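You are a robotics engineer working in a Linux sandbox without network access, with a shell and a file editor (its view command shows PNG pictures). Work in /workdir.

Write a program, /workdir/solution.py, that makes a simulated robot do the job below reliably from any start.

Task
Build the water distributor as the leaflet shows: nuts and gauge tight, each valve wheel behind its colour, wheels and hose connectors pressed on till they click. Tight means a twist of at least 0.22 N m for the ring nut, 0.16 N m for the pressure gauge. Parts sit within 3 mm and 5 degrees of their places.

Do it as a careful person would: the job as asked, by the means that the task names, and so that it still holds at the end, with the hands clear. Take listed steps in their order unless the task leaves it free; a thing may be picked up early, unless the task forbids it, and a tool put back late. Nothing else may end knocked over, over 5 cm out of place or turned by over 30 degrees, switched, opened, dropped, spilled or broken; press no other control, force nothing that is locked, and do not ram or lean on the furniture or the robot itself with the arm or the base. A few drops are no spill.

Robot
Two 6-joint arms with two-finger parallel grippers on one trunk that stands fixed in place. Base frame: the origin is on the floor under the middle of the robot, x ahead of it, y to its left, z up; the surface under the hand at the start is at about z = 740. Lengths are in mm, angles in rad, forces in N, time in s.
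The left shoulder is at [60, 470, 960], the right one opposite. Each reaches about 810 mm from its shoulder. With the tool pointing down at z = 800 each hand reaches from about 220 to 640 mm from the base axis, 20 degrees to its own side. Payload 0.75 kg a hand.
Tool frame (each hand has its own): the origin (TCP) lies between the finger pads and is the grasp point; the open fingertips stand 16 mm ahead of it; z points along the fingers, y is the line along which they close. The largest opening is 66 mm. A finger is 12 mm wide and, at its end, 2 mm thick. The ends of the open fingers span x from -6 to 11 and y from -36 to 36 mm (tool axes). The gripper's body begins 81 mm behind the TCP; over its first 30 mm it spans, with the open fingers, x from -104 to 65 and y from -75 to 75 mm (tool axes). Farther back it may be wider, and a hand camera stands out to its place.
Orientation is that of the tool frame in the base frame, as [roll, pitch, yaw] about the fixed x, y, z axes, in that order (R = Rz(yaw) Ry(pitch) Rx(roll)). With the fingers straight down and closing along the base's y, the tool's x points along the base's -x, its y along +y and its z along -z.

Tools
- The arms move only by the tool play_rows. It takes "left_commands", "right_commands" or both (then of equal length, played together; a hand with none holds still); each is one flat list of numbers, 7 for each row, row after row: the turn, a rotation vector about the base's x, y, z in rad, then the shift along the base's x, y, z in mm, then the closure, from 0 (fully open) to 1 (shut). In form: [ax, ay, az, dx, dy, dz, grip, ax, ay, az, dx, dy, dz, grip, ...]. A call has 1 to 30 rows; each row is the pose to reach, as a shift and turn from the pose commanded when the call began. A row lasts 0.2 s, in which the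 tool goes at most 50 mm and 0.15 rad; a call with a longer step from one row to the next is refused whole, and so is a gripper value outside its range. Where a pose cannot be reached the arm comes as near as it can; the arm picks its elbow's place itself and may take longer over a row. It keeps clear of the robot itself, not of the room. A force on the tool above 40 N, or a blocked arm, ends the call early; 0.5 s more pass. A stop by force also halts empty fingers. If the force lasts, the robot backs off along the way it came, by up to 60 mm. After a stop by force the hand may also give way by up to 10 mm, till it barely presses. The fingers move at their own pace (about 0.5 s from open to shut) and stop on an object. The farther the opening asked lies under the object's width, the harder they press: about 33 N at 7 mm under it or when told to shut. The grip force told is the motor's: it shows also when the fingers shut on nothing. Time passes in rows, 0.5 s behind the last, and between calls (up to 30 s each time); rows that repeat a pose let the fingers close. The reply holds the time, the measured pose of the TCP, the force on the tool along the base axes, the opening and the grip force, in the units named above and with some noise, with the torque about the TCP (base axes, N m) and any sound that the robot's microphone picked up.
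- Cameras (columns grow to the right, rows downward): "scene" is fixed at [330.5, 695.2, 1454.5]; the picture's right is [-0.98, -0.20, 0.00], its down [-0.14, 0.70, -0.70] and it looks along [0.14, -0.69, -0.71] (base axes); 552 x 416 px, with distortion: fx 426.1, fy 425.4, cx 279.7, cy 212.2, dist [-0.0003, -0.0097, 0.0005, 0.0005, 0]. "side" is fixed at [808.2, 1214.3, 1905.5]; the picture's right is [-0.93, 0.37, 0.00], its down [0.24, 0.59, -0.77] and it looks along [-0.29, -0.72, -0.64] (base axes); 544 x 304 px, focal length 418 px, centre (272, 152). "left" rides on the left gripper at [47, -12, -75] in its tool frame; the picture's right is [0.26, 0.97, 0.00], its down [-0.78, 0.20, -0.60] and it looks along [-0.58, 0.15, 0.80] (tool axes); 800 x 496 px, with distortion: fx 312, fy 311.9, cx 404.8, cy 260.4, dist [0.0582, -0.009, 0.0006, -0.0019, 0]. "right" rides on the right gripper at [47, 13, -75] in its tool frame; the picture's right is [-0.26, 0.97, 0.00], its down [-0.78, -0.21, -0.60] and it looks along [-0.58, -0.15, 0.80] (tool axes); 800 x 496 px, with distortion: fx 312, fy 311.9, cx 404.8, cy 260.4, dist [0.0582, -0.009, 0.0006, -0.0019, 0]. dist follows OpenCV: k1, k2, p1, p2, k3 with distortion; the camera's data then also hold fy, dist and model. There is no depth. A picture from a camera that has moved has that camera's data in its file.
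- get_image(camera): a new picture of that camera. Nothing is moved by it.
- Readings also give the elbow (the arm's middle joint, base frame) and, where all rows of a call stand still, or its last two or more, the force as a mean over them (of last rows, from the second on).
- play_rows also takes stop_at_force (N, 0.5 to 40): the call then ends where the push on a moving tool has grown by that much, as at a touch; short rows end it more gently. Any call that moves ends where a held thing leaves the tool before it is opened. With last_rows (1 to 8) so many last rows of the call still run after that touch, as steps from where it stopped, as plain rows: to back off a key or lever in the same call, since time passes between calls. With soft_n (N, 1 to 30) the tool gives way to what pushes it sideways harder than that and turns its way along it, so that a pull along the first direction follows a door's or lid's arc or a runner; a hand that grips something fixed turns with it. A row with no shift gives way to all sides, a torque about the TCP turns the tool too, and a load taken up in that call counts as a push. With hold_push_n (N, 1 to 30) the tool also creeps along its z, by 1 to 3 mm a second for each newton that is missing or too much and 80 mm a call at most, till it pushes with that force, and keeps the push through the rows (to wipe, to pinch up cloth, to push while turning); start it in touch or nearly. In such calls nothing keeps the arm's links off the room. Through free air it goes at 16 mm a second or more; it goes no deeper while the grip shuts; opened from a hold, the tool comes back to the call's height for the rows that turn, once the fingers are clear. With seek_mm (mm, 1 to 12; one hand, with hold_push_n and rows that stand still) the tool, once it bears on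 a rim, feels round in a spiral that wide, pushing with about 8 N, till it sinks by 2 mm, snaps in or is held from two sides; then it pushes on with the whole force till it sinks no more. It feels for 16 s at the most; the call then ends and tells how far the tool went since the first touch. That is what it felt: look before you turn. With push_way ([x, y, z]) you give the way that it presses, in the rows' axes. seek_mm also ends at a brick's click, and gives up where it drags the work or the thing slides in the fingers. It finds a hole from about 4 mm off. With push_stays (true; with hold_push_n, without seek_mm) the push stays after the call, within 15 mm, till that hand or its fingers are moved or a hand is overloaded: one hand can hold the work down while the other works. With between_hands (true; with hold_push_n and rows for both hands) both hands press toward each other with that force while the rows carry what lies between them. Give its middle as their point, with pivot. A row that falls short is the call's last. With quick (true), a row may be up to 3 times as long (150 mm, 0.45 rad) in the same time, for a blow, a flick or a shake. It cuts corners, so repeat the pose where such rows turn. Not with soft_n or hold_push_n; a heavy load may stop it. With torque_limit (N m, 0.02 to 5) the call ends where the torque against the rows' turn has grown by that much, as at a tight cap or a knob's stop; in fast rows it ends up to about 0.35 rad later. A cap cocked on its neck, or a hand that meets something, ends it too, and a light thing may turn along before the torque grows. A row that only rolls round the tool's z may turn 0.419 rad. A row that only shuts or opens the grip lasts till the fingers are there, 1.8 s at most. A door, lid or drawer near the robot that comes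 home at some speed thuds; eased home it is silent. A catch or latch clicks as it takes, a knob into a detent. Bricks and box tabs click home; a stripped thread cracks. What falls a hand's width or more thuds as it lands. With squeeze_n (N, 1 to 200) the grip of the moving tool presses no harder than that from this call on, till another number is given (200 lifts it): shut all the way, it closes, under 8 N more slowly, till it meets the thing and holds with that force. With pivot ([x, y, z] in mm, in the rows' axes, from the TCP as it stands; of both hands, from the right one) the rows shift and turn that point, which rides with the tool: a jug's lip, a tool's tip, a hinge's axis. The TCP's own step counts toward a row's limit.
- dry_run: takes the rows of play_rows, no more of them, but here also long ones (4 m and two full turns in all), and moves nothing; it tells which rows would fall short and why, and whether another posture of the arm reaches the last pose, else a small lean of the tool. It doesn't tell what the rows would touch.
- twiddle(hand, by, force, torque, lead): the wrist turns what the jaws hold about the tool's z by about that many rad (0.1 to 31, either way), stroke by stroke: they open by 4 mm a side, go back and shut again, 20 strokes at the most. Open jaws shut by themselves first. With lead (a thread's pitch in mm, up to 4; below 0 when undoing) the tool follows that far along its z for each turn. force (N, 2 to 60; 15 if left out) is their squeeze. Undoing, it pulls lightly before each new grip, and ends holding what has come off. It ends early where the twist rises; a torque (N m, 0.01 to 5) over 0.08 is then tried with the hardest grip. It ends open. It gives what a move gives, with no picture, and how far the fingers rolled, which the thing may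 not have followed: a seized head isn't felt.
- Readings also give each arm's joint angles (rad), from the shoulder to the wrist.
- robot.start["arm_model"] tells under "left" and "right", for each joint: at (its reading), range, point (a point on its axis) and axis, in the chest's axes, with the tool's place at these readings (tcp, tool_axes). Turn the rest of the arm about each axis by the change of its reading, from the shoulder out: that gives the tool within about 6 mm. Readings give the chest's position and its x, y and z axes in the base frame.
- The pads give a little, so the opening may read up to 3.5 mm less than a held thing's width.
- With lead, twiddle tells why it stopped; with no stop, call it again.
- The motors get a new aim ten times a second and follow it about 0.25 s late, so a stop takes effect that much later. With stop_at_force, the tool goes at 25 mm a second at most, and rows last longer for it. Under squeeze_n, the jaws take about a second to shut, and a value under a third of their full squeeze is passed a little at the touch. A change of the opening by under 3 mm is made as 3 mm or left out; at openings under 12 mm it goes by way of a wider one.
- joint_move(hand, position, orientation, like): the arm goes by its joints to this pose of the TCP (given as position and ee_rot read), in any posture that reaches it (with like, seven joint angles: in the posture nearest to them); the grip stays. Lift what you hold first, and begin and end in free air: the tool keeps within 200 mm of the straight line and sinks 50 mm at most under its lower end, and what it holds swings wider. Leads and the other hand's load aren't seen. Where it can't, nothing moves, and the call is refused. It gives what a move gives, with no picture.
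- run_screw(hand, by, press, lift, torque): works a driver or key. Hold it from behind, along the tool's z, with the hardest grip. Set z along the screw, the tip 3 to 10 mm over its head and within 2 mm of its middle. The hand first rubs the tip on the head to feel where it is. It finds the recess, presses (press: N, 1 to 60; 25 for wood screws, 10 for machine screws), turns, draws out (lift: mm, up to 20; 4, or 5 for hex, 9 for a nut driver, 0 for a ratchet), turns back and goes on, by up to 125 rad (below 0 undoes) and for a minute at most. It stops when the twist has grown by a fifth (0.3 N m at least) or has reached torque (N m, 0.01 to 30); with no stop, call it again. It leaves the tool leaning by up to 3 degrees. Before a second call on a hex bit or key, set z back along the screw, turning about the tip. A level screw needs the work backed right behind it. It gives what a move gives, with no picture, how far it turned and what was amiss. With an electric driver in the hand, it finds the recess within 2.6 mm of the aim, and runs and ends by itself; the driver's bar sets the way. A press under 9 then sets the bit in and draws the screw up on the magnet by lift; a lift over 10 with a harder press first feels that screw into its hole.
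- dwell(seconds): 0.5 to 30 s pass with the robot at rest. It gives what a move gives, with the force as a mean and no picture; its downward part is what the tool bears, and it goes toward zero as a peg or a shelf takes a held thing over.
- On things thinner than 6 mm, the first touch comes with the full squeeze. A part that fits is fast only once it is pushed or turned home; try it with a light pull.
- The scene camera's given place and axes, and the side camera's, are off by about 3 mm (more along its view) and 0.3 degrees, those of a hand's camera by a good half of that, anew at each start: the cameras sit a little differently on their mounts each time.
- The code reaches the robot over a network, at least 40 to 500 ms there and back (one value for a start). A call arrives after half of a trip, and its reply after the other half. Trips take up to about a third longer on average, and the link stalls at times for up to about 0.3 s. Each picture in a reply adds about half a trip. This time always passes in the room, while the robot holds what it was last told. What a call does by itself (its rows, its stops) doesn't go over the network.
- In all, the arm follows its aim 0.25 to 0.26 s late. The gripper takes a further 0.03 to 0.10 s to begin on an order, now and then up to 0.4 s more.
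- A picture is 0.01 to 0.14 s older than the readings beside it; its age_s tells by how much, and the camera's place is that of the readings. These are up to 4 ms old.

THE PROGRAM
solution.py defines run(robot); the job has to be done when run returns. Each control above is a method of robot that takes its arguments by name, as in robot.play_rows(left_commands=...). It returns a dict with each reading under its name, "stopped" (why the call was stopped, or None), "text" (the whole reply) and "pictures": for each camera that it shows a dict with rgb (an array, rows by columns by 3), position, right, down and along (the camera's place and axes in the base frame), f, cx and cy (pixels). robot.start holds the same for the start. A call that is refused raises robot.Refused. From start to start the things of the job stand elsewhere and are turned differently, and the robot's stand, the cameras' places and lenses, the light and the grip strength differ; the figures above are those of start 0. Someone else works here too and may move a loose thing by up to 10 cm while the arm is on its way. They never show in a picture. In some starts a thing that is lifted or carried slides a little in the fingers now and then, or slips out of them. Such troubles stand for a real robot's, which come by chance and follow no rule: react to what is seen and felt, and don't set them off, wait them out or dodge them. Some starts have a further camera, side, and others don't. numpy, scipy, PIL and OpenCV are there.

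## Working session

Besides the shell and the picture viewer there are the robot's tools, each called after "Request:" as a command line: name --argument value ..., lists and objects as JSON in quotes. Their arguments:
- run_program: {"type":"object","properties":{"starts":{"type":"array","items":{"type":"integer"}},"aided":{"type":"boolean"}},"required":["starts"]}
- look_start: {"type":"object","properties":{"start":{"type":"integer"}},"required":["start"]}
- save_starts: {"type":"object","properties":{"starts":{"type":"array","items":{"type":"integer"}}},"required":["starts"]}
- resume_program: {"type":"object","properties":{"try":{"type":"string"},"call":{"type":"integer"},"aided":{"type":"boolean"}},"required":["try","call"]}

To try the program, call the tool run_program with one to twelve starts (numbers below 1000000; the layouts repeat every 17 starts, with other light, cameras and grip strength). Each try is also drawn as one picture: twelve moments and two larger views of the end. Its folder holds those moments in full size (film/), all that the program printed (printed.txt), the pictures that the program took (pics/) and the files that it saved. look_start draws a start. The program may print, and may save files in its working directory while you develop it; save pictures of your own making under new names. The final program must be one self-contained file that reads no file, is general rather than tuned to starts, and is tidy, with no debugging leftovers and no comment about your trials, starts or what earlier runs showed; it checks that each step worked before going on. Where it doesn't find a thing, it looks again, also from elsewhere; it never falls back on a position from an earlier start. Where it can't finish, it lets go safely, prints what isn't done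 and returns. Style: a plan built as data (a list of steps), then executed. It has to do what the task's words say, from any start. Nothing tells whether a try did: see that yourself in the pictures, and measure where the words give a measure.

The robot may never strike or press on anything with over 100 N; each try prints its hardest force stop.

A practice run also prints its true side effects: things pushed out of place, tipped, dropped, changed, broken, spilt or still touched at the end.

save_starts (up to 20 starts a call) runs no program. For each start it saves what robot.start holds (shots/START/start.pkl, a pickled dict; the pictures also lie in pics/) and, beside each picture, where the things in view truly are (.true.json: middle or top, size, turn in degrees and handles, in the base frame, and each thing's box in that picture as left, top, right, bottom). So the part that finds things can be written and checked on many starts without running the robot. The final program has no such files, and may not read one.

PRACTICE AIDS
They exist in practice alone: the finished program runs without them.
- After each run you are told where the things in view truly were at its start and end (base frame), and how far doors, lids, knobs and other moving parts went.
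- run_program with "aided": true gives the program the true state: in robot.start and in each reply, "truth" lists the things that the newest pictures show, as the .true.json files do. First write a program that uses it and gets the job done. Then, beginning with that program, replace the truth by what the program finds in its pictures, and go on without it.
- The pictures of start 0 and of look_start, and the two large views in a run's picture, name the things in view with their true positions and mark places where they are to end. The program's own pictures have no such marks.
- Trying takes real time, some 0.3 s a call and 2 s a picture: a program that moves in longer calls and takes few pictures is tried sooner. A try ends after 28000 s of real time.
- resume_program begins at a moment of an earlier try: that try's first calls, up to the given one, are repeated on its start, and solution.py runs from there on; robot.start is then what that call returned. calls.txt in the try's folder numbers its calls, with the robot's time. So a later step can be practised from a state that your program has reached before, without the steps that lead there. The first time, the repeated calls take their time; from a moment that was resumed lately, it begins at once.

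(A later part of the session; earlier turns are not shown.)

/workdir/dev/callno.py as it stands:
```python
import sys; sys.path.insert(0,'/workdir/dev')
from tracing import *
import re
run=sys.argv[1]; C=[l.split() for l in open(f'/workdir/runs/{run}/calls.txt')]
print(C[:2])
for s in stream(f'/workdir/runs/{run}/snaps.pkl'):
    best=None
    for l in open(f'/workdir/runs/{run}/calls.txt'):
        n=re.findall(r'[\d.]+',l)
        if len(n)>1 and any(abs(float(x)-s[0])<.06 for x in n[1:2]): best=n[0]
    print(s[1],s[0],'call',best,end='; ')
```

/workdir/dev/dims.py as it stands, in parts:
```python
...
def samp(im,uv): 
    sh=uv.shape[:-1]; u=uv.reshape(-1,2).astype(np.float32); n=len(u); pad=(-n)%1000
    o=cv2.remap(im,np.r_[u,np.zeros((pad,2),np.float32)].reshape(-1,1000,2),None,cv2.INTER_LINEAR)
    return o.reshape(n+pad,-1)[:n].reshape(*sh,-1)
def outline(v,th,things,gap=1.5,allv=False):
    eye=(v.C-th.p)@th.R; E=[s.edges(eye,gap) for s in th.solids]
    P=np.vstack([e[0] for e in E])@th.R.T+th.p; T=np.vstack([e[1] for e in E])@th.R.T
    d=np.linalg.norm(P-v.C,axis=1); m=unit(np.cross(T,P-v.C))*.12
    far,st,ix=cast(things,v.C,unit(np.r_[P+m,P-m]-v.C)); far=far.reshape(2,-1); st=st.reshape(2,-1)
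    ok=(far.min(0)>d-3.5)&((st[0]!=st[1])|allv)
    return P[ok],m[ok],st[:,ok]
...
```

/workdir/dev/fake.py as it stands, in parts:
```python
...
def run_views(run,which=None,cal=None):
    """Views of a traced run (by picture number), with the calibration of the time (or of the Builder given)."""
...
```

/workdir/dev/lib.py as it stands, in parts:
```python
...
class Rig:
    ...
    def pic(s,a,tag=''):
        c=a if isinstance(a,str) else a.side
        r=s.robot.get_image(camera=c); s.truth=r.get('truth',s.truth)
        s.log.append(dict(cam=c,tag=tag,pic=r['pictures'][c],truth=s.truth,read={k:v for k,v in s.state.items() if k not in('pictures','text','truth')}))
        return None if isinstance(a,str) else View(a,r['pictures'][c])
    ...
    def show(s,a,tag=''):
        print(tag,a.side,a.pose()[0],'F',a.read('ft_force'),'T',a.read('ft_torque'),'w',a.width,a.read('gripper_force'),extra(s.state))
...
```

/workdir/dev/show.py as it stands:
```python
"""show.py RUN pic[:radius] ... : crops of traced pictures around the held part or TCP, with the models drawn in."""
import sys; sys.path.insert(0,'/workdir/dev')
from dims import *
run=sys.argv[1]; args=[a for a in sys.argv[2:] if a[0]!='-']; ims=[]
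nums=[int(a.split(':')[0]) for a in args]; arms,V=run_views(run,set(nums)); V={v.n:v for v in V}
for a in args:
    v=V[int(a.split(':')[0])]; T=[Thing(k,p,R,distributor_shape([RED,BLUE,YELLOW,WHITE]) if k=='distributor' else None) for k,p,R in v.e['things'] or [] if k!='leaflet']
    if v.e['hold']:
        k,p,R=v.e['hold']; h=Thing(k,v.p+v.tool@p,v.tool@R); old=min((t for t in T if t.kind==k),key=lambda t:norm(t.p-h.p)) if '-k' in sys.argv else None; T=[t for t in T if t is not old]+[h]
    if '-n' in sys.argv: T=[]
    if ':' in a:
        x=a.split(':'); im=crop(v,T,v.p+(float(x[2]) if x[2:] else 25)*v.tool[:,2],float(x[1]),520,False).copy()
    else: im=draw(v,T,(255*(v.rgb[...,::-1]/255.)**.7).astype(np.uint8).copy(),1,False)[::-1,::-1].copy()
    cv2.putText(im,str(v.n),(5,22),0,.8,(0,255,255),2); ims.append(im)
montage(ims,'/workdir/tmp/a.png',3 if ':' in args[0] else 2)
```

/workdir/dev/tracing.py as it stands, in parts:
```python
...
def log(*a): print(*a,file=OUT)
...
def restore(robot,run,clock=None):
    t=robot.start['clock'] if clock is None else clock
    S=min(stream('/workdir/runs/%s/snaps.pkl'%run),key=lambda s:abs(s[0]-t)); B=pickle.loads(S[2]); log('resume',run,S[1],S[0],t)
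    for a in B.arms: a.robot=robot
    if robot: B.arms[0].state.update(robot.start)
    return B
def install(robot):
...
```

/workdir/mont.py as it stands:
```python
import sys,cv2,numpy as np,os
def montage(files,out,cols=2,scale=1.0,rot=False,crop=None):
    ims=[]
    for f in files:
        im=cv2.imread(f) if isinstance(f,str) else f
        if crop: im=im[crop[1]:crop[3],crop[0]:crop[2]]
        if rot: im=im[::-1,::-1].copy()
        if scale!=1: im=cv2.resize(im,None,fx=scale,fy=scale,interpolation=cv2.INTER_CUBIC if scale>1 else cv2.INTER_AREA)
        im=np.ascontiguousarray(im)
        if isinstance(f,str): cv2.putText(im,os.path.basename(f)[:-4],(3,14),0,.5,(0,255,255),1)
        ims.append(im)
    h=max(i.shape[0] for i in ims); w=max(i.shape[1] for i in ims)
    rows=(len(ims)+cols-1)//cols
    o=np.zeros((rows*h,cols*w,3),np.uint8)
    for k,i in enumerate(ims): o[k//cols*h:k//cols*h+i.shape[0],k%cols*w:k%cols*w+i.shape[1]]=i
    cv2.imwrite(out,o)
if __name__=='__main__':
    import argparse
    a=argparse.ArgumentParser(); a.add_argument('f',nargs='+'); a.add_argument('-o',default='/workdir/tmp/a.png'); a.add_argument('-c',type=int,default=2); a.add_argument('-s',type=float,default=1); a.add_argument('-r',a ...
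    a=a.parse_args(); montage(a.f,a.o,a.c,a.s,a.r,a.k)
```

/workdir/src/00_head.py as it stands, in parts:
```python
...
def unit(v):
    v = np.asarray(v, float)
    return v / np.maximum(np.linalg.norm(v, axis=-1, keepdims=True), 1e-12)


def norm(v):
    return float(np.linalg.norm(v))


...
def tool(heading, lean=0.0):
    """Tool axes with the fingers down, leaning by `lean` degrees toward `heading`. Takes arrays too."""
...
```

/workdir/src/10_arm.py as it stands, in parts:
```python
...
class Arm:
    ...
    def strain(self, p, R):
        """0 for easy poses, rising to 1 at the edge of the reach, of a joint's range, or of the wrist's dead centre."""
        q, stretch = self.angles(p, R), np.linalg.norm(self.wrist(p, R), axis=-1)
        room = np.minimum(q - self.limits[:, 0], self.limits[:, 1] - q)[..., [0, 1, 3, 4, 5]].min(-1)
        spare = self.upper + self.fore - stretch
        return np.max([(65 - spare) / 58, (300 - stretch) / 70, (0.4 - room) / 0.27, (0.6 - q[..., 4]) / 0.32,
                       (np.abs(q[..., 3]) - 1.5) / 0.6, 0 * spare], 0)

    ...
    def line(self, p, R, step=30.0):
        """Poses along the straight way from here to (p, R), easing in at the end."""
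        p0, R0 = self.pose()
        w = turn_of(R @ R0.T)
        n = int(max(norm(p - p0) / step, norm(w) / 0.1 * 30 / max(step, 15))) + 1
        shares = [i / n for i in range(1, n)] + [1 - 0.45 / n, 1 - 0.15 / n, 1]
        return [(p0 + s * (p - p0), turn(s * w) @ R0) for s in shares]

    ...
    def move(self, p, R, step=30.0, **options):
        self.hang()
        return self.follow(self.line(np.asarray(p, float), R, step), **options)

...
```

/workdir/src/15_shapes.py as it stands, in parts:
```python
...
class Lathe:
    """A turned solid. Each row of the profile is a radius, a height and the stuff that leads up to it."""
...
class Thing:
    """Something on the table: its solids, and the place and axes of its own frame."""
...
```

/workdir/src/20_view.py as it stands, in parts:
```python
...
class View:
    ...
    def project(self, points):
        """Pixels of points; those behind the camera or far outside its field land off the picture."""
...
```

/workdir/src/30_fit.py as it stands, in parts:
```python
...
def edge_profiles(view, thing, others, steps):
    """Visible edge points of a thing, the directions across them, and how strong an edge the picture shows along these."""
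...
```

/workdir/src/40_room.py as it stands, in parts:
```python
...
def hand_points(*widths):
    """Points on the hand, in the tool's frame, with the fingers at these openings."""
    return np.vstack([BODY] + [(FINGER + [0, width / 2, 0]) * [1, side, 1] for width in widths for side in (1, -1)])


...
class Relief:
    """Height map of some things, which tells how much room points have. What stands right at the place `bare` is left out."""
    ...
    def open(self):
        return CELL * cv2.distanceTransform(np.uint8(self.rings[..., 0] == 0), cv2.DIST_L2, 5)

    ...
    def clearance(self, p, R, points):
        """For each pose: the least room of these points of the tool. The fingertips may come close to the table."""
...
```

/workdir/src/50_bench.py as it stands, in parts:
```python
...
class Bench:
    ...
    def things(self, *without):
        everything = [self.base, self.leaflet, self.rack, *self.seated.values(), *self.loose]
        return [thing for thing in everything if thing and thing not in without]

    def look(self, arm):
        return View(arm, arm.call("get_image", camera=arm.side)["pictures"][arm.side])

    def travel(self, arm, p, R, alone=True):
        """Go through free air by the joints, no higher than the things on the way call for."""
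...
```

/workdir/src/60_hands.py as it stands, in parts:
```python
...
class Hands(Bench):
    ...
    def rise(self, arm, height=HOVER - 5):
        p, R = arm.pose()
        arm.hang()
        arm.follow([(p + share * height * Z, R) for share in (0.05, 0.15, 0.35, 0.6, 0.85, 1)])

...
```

```bash
cd /workdir
cat > solution.py <<'E'
import sys; sys.path.insert(0,'/workdir/dev')
from tracing import *
def run(robot):
    install(robot); B=restore(robot,'032_start5'); CUR['B']=B
    near=lambda x,y:min(B.loose,key=lambda t:norm(t.p[:2]-[x,y]))
    rel=Relief(B.things())
    for k,part in ((0,near(429,484)),(0,near(427,263)),(0,near(298,315)),(0,near(500,386)),(1,near(399,-173)),(1,near(361,-295))):
        a=B.arms[k]
        for lean,up,n in ((56,4,2),(30,10,2),(0,25,1),(-36,25,1)):
            H=np.arange(0,360,15.); R=tool(H,lean); ahead=tool(H,90)[...,2]
            p=part.middle+up*Z-R@PAD-ahead*(25 if lean>20 else 0); p[:,2]=np.maximum(p[:,2],765)
            room=rel.clearance(p,R,hand_points(66)); st=np.maximum(a.strain(p,R),a.strain(p+50*Z,R)); ok=np.flatnonzero((room>4)&(st<.8))
            for i in sorted(set(ok[[0,-1]][:n])) if len(ok) else []:
                B.travel(a,p[i]+45*Z,R[i]); a.move(p[i],R[i],step=12); B.look(a); log('SHOT',CUR['n']-1,part.kind,lean,H[i],*part.p); B.rise(a)
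E
```

```text
(no output)
```

Request:
resume_program --try "032_start5" --call 63 --aided true

```text
start 5: the program ran to its end; ended at 562 s after 155 calls; force stops 0; side effects: none; picture: runs/034_start5/film.png
truly, at the start (base frame, mm): water distributor middle [444.0, 48.0, 767.0], turned -91.0 degrees; valve insert middle [429.0, 484.0, 761.0], turned 47.0 degrees; valve insert middle [567.0, 24.0, 761.0], turned 123.0 degrees; valve insert middle [265.0, 235.0, 761.0], turned 138.0 degrees; valve insert middle [427.0, 263.0, 761.0], turned 41.0 degrees; ring nut middle [313.0, 19.0, 747.0], turned 46.0 degrees; ring nut middle [296.0, -45.0, 747.0], turned -83.0 degrees; ring nut middle [399.0, -173.0, 747.0], turned -109.0 degrees; ring nut middle [305.0, -141.0, 747.0], turned -57.0 degrees; pressure gauge middle [298.0, 315.0, 755.0], turned -59.0 degrees; red valve wheel middle [500.0, 386.0, 749.0], turned -59.0 degrees; blue valve wheel middle [373.0, 304.0, 749.0], turned 6.0 degrees; yellow valve wheel middle [519.0, 287.0, 749.0], turned -117.0 degrees; white valve wheel middle [309.0, 389.0, 749.0], turned -74.0 degrees; hose connector middle [550.0, -69.0, 762.0], turned -85.0 degrees; hose connector middle [361.0, -295.0, 762.0], turned -74.0 degrees
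truly, at the end (base frame, mm): water distributor middle [444.0, 48.0, 767.0], turned -91.0 degrees; valve insert middle [429.0, 484.0, 761.0], turned 47.0 degrees; valve insert middle [567.0, 24.0, 761.0], turned 123.0 degrees; valve insert middle [265.0, 235.0, 761.0], turned 138.0 degrees; valve insert middle [427.0, 263.0, 761.0], turned 41.0 degrees; ring nut middle [313.0, 19.0, 747.0], turned 46.0 degrees; ring nut middle [296.0, -45.0, 747.0], turned -83.0 degrees; ring nut middle [399.0, -173.0, 747.0], turned -109.0 degrees; ring nut middle [305.0, -141.0, 747.0], turned -57.0 degrees; pressure gauge middle [298.0, 315.0, 755.0], turned -59.0 degrees; red valve wheel middle [500.0, 386.0, 749.0], turned -59.0 degrees; blue valve wheel middle [373.0, 304.0, 749.0], turned 6.0 degrees; yellow valve wheel middle [519.0, 287.0, 749.0], turned -117.0 degrees; white valve wheel middle [309.0, 389.0, 749.0], turned -74.0 degrees; hose connector middle [550.0, -69.0, 762.0], turned -85.0 degrees; hose connector middle [361.0, -295.0, 762.0], turned -74.0 degrees
```

```bash
cd /workdir && grep SHOT runs/034*/out.txt | cut -d' ' -f2-6 | tr '\n' ';'; cat dev/refine.py
```

```text
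0 insert 56 60.0 423.8255783237711;1 insert 56 300.0 423.8255783237711;2 insert 30 45.0 423.8255783237711;3 insert 30 330.0 423.8255783237711;4 insert 0 0.0 423.8255783237711;5 insert -36 0.0 423.8255783237711;6 insert 56 270.0 424.08575204640636;7 insert 56 285.0 424.08575204640636;8 insert 30 15.0 424.08575204640636;9 insert 30 285.0 424.08575204640636;10 insert 0 0.0 424.08575204640636;11 insert -36 0.0 424.08575204640636;12 gauge 56 195.0 294.4444133846843;13 gauge 56 240.0 294.4444133846843;14 gauge 30 30.0 294.4444133846843;15 gauge 30 255.0 294.4444133846843;16 gauge 0 0.0 294.4444133846843;17 gauge -36 0.0 294.4444133846843;18 red wheel 56 90.0;19 red wheel 56 255.0;20 red wheel 30 30.0;21 red wheel 30 315.0;22 red wheel 0 0.0;23 red wheel -36 15.0;24 nut 56 0.0 400.12959066444495;25 nut 56 345.0 400.12959066444495;26 nut 30 0.0 400.12959066444495;27 nut 30 270.0 400.12959066444495;28 nut 0 0.0 400.12959066444495;29 nut -36 0.0 400.12959066444495;30 connector 56 90.0 362.89757486206076;31 connector 56 330.0 362.89757486206076;32 connector 30 0.0 362.89757486206076;33 connector 30 345.0 362.89757486206076;34 connector 0 0.0 362.89757486206076;35 connector -36 0.0 362.89757486206076;from edge0 import *
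import json
def setup(run):
    arms,V=cal_views(run); n=int(run.split('start')[1])%17
    tr=json.load(open(f'/workdir/shots/{n}/pics/000_scene.true.json'))['things']
    T=truth_things(tr)
    fit0(V,T[0],T,[9,9,3,.01,.01,.03])
    for th in T[1:]: fit0(V,th,T,[9,9,3,1e-4,1e-4,1e-4])
    return V,T
def solid_fit(D,th,i,shift=True):
    k=D['sid']==i; d={a:(b[k] if a!='s' else b) for a,b in D.items()}; S=th.solids[i]; m=d['m']@th.R
    if isinstance(S,Block):
        J=np.c_[m*(np.abs(d['Pl']-S.low)<1e-6),m*(np.abs(d['Pl']-S.high)<1e-6)]
        if S.high[2]-S.low[2]<1: J[:,5]+=J[:,2]; J[:,2]=0
    else:
        p=(d['Pl']-S.at)@S.R; ml=m@S.R; r=np.hypot(p[:,0],p[:,1]); rz=np.c_[r,p[:,2]]; K=np.c_[S.r,S.z]; W=np.zeros((len(p),len(K)))
        best=np.full(len(p),9.)
        for j in range(len(K)-1):
            e=K[j+1]-K[j]; t=np.clip((rz-K[j])@e/(e@e),0,1); ds=np.linalg.norm(rz-K[j]-t[:,None]*e,axis=1); b=ds<best-1e-6
            W[b]=0; W[b,j]=1-t[b]; W[b,j+1]=t[b]; best=np.minimum(best,ds)
        J=np.c_[m[:,:2]*shift,W*((ml[:,:2]*p[:,:2]).sum(1)/np.maximum(r,1e-6))[:,None],W*ml[:,2:]]
    x=np.zeros(J.shape[1])
    for sig in np.geomspace(2,.5,20):
        t,w=soft(d,J@x,sig); x=np.linalg.solve((J.T*w)@J+np.eye(len(x))*.3,(J.T*w)@t)
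    if isinstance(S,Block): print('  block',S.low+x[:3],S.high+x[3:],k.sum())
    else:
        n=len(S.r); print('  lathe at',S.at+[*x[:2],0],' '.join('(%.1f,%.1f)'%(a,b) for a,b in zip(S.r+x[2:2+n],S.z+x[2+n:])),k.sum())
if __name__=='__main__':
  for run in sys.argv[1:]:
    V,T=setup(run); print(run,T[0].p)
    D=collect(V,T[0],T,4.5,allv=True)
    for i in range(len(T[0].solids)):
        if (D['sid']==i).sum()>30: solid_fit(D,T[0],i)
    for th in T[1:]:
        D=collect(V,th,T,3)
        if D and len(D['P'])>500: print(th.kind,th.p[2],end=''); solid_fit(D,th,0)
```

```bash
cd /workdir && cat > dev/side.py <<'E'
import sys; sys.path.insert(0,'/workdir/dev')
from dims import *
arms,V=run_views('034_start5'); shots=[l.split() for l in open('/workdir/runs/034_start5/out.txt') if l.startswith('SHOT')]
def thing(i):
    s=shots[i]; return Thing(' '.join(s[2:-5]),np.array(s[-3:],float),np.eye(3))
def rect(v,t,S=12,W=24,H=(-4,50),over=True):
    a=unit(np.cross(Z,v.C-t.p)); u,z=np.meshgrid(np.arange(-W*S,W*S)/S,np.arange(H[1]*S,H[0]*S,-1)/S)
    im=samp(v.rgb[...,::-1].copy(),v.project(t.p+u[...,None]*a+z[...,None]*Z)); im=(255*(im/255.)**.6).astype(np.uint8).copy()
    if over:
        P,m,st=outline(v,t,[t],.7,True); n=np.cross(a,Z); d=P-v.C; Q=v.C+d*(((t.p-v.C)@n)/(d@n))[:,None]-t.p
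        for q in Q: cv2.circle(im,(int((q@a+W)*S*16),int((H[1]-q[2])*S*16)),12,(255,0,255),-1,cv2.LINE_AA,4)
    for z in range(0,H[1],5): cv2.line(im,(0,(H[1]-z)*S),(25,(H[1]-z)*S),(0,0,255)); cv2.putText(im,str(z),(27,(H[1]-z)*S+4),0,.4,(0,0,255))
    return im
if __name__=='__main__':
    ims=[]
    for i in map(int,sys.argv[1:]):
        t=thing(i); grp=[V[j] for j in range(len(V)) if shots[j][-3:]==shots[i][-3:]]; fit(t,grp,[],[3,3,.3,.01,.01,.01]); p=t.p.copy()
        fit(t,[V[i]],[],[.5,.5,.3,.01,.01,.01],reaches=(2,)); print(i,t.kind,t.p,t.p-p,V[i].C-t.p)
        ims.append(rect(V[i],t))
    montage(ims,'/workdir/tmp/a.png',3)
E
python3 dev/side.py 0 6 3
```

```text
0 insert [424.78 486.2  741.37] [0.02 0.31 0.12] [ -49.06 -109.78   32.8 ]
6 insert [424.71 264.16 740.5 ] [ 0.09 -0.03  0.15] [-13.41 117.79  34.43]
3 insert [425.17 485.53 741.35] [ 0.4  -0.36  0.11] [-99.21  40.88  80.59]
```

View /workdir/tmp/a.png

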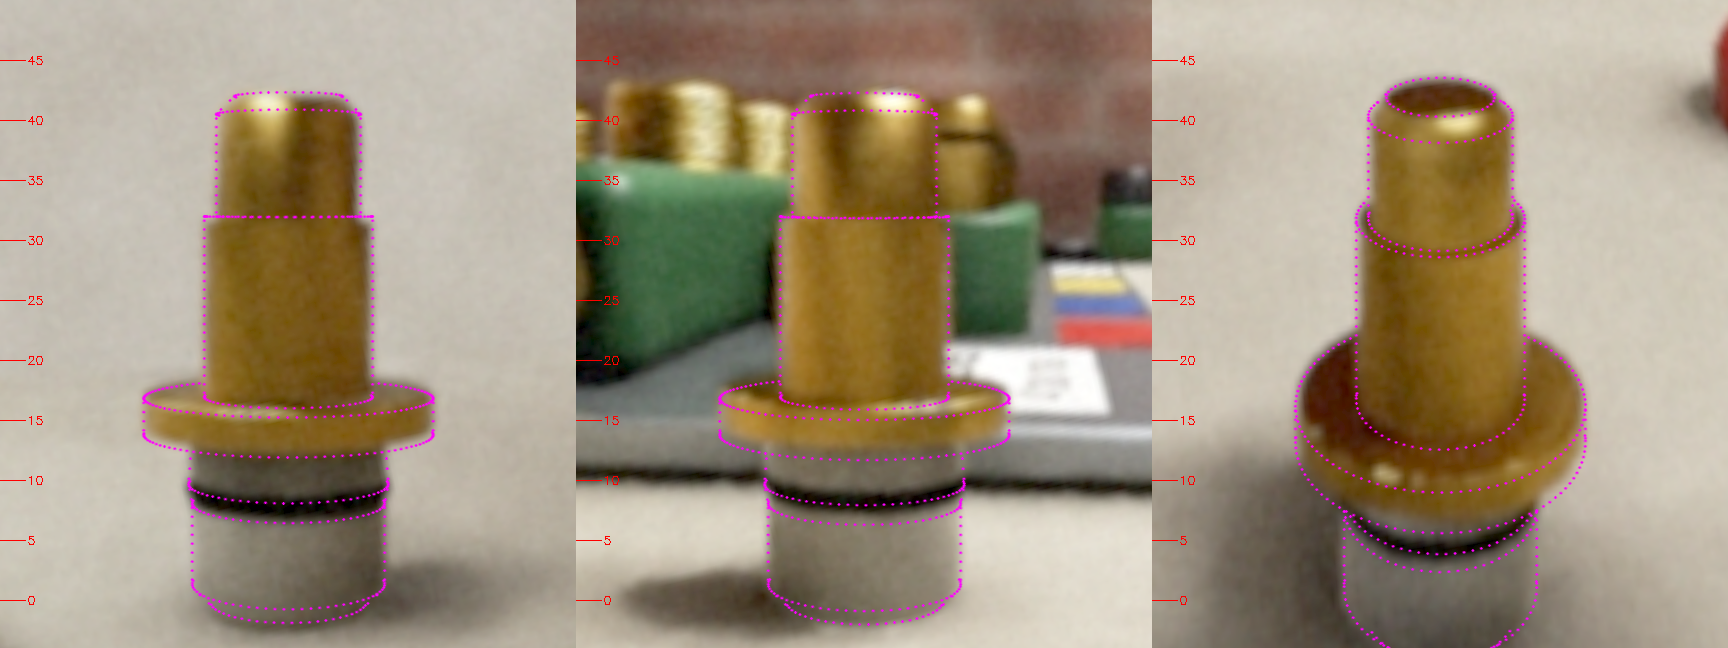

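```bash
cd /workdir && python3 dev/side.py 12 13 14 18 19 20 && cp tmp/a.png tmp/b.png && python3 dev/side.py 24 25 26 30 31 32
```

```text
12 gauge [295.37 314.94 740.51] [ 0.37 -0.23  0.18] [108.68  43.04  25.59]
13 gauge [295.51 315.3  740.  ] [ 0.52  0.13 -0.33] [ 46.89 110.2   30.21]
14 gauge [294.9  314.7  740.17] [-0.1  -0.47 -0.16] [-84.62 -63.36  75.  ]
18 red wheel [496.33 388.73 740.61] [-0.3   0.04 -0.03] [  14.71 -118.6    25.49]
19 red wheel [497.01 388.43 740.93] [ 0.38 -0.27  0.28] [ 14.27 116.82  23.93]
20 red wheel [496.65 388.47 740.61] [ 0.02 -0.23 -0.03] [-86.13 -62.54  67.16]
24 nut [ 400.21 -171.24  739.79] [ 0.08  0.08 -0.06] [-120.98   11.23   28.35]
25 nut [ 400.24 -171.35  739.75] [ 0.11 -0.03 -0.1 ] [-113.4    41.47   28.54]
26 nut [ 400.48 -171.18  739.75] [ 0.35  0.14 -0.1 ] [-106.16   11.48   70.87]
30 connector [ 363.03 -293.36  739.51] [ 0.08  0.02 -0.07] [ -12.32 -120.63   36.84]
31 connector [ 362.81 -293.39  739.41] [-0.14 -0.02 -0.16] [-98.98  70.06  37.85]
32 connector [ 362.87 -293.41  739.63] [-0.08 -0.04  0.05] [-106.43   11.07   85.88]
```

View /workdir/tmp/b.png

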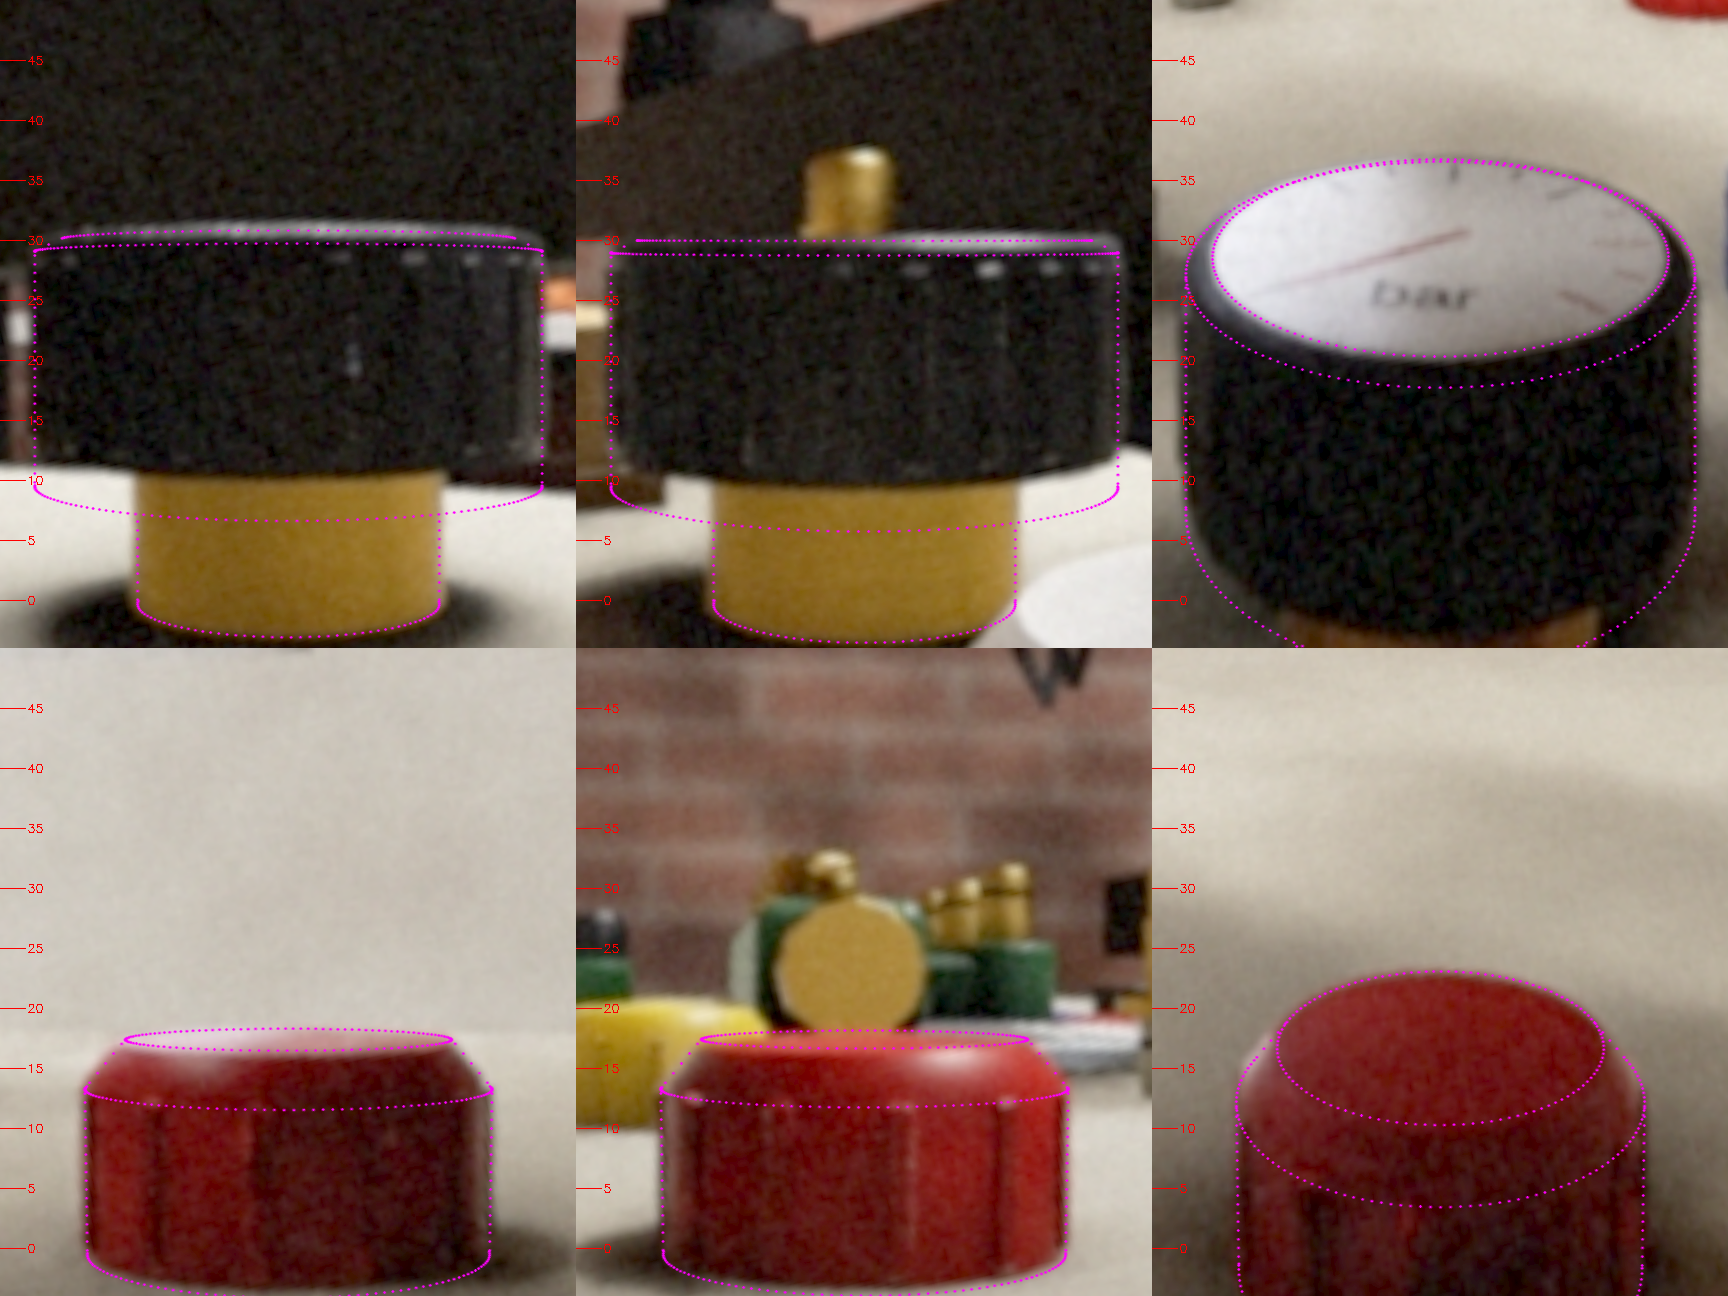

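View /workdir/tmp/a.png

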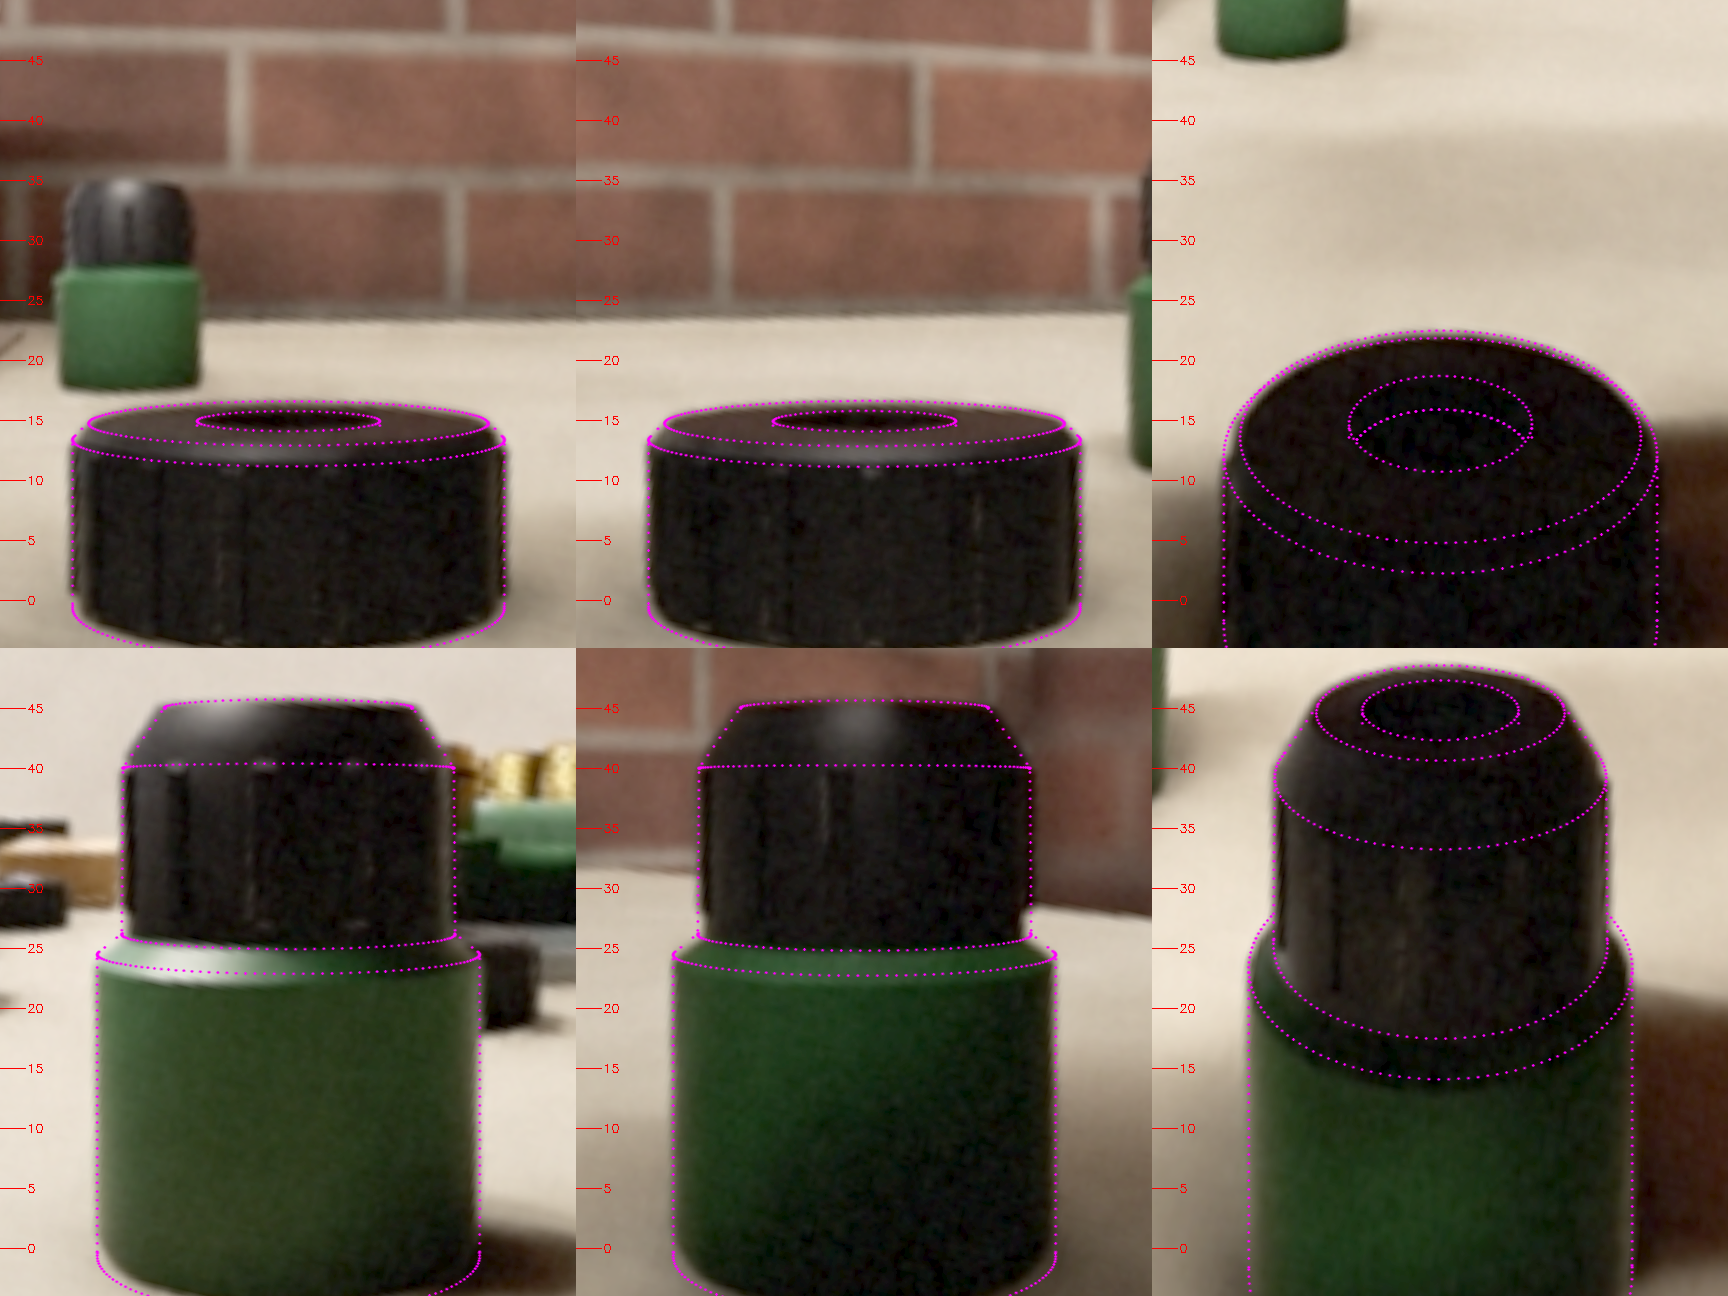

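```bash
cd /workdir && cat > dev/refine2.py <<'E'
from side import *
P0={'insert':[(0,0,0),(6.8,0,WHITE),(8,1.2,WHITE),(8,8,WHITE),(8.3,10,BLACK),(8,15,WHITE),(12,15,BRASS),(12,17,BRASS),(7,17,BRASS),(7,32,BRASS),(6,32,BRASS),(6,40.5,BRASS),(4.7,42,BRASS),(0,42,BRASS)],
'gauge':[(0,8,0),(5.5,8,BRASS),(5.5,0,BRASS),(13,0,BRASS),(13,12,BRASS),(20,12,BLACK),(21,13,BLACK),(21,29,BLACK),(19,30.2,BLACK),(0,30.2,WHITE)],
'red wheel':[(0,10,0),(6.5,10,RED),(6.5,0,RED),(16,0,RED),(16.8,1,RED),(16.8,13.3,RED),(13.5,17.7,RED),(0,17.7,RED)],
'nut':[(7.6,12,0),(13.5,12,BLACK),(13.5,0,BLACK),(17,0,BLACK),(17.8,1,BLACK),(17.8,13.5,BLACK),(16.3,15,BLACK),(7.6,15,BLACK),(7.6,12,BLACK)],
'connector':[(0,20,0),(8.5,20,BLACK),(8.5,0,BLACK),(11,0,BLACK),(14.5,0,GREEN),(15.8,1.5,GREEN),(15.8,24,GREEN),(13.7,26.3,GREEN),(13.7,40,BLACK),(10.5,45,BLACK),(6.5,45,BLACK),(6.5,30,BLACK),(0,30,BLACK)]}
steps=np.linspace(-1.5,1.5,31)
for kind,prof in P0.items():
    prof=np.array(prof,float); p0=prof.copy(); idx=[i for i in range(len(V)) if thing(i).kind==kind]; T={}
    for i in idx:
        t=thing(i); t.solids=[Lathe(prof)]; fit(t,[V[j] for j in idx if shots[j][-3:]==shots[i][-3:]],[],[3,3,1,.01,.01,.01]); T[i]=t
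    n=len(prof); off=np.zeros(3*len(idx))
    for it in range(5):
        JJ=[];SS=[]
        for a,i in enumerate(idx):
            t=Thing(kind,T[i].p+off[3*a:3*a+3],np.eye(3),[Lathe(prof)]); f=edge_profiles(V[i],t,[],steps)
            if not f: continue
            P,m,px,s=f; p=P-t.p; r=np.hypot(p[:,0],p[:,1]); rz=np.c_[r,p[:,2]]; K=prof[:,:2]; W=np.zeros((len(p),n)); best=np.full(len(p),9.)
            for j in range(n-1):
                e=K[j+1]-K[j]; u=np.clip((rz-K[j])@e/(e@e),0,1); ds=np.linalg.norm(rz-K[j]-u[:,None]*e,axis=1); b=ds<best-1e-6
                W[b]=0; W[b,j]=1-u[b]; W[b,j+1]=u[b]; best=np.minimum(best,ds)
            J=np.zeros((len(p),2*n+len(off))); J[:,:n]=W*((m[:,:2]*p[:,:2]).sum(1)/np.maximum(r,1e-6))[:,None]; J[:,n:2*n]=W*m[:,2:]; J[:,2*n+3*a:2*n+3*a+3]=m; JJ.append(J); SS.append(s)
        J=np.vstack(JJ); s=np.vstack(SS); x=np.zeros(J.shape[1]); st=np.diag(np.r_[np.full(2*n,1/.4**2),np.full(len(off),1/.4**2)]); now=np.r_[(prof-p0)[:,0],(prof-p0)[:,1],off]
        for w in np.geomspace(.8,.4,8):
            near=s*np.exp(-.5*((steps-(J@x)[:,None])/w)**2); wt=near.max(1)/.3**2/3
            x=np.linalg.solve(J.T*wt@J+st,J.T*wt@(near@steps/(near.sum(1)+1e-9))-st@now)
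        prof[:,0]+=x[:n]; prof[:,1]+=x[n:2*n]; off+=x[2*n:]
    print(kind,' '.join('(%.2f,%.2f)'%(r,z) for r,z,_ in prof),'off sd %.2f'%off.std())
E
cd dev && python3 refine2.py
```

```text
insert (0.00,-0.00) (7.04,-0.24) (7.97,1.28) (7.81,8.78) (8.24,9.05) (7.96,15.00) (11.76,14.76) (11.77,17.78) (7.04,17.00) (6.86,31.96) (5.99,32.11) (5.84,40.37) (4.82,41.95) (0.00,42.00) off sd 0.18
gauge (0.00,8.00) (5.50,8.00) (5.50,0.00) (12.97,0.07) (12.82,12.00) (20.64,12.55) (21.07,12.74) (21.17,28.30) (18.66,30.27) (0.00,30.20) off sd 0.25
red wheel (0.00,10.00) (6.50,10.00) (6.50,0.00) (16.27,0.51) (16.70,0.88) (16.82,12.86) (13.95,17.25) (0.00,17.70) off sd 0.19
nut (7.80,12.02) (13.50,12.00) (13.50,-0.00) (17.10,0.02) (17.89,1.24) (17.80,13.00) (16.56,14.99) (7.83,15.00) (7.60,12.00) off sd 0.13
connector (0.00,20.00) (8.50,20.00) (8.50,0.00) (11.00,-0.00) (14.62,-0.09) (15.72,1.52) (15.87,24.01) (13.49,26.26) (13.94,39.72) (10.88,45.06) (6.50,45.00) (6.50,30.00) (0.00,30.00) off sd 0.08
```

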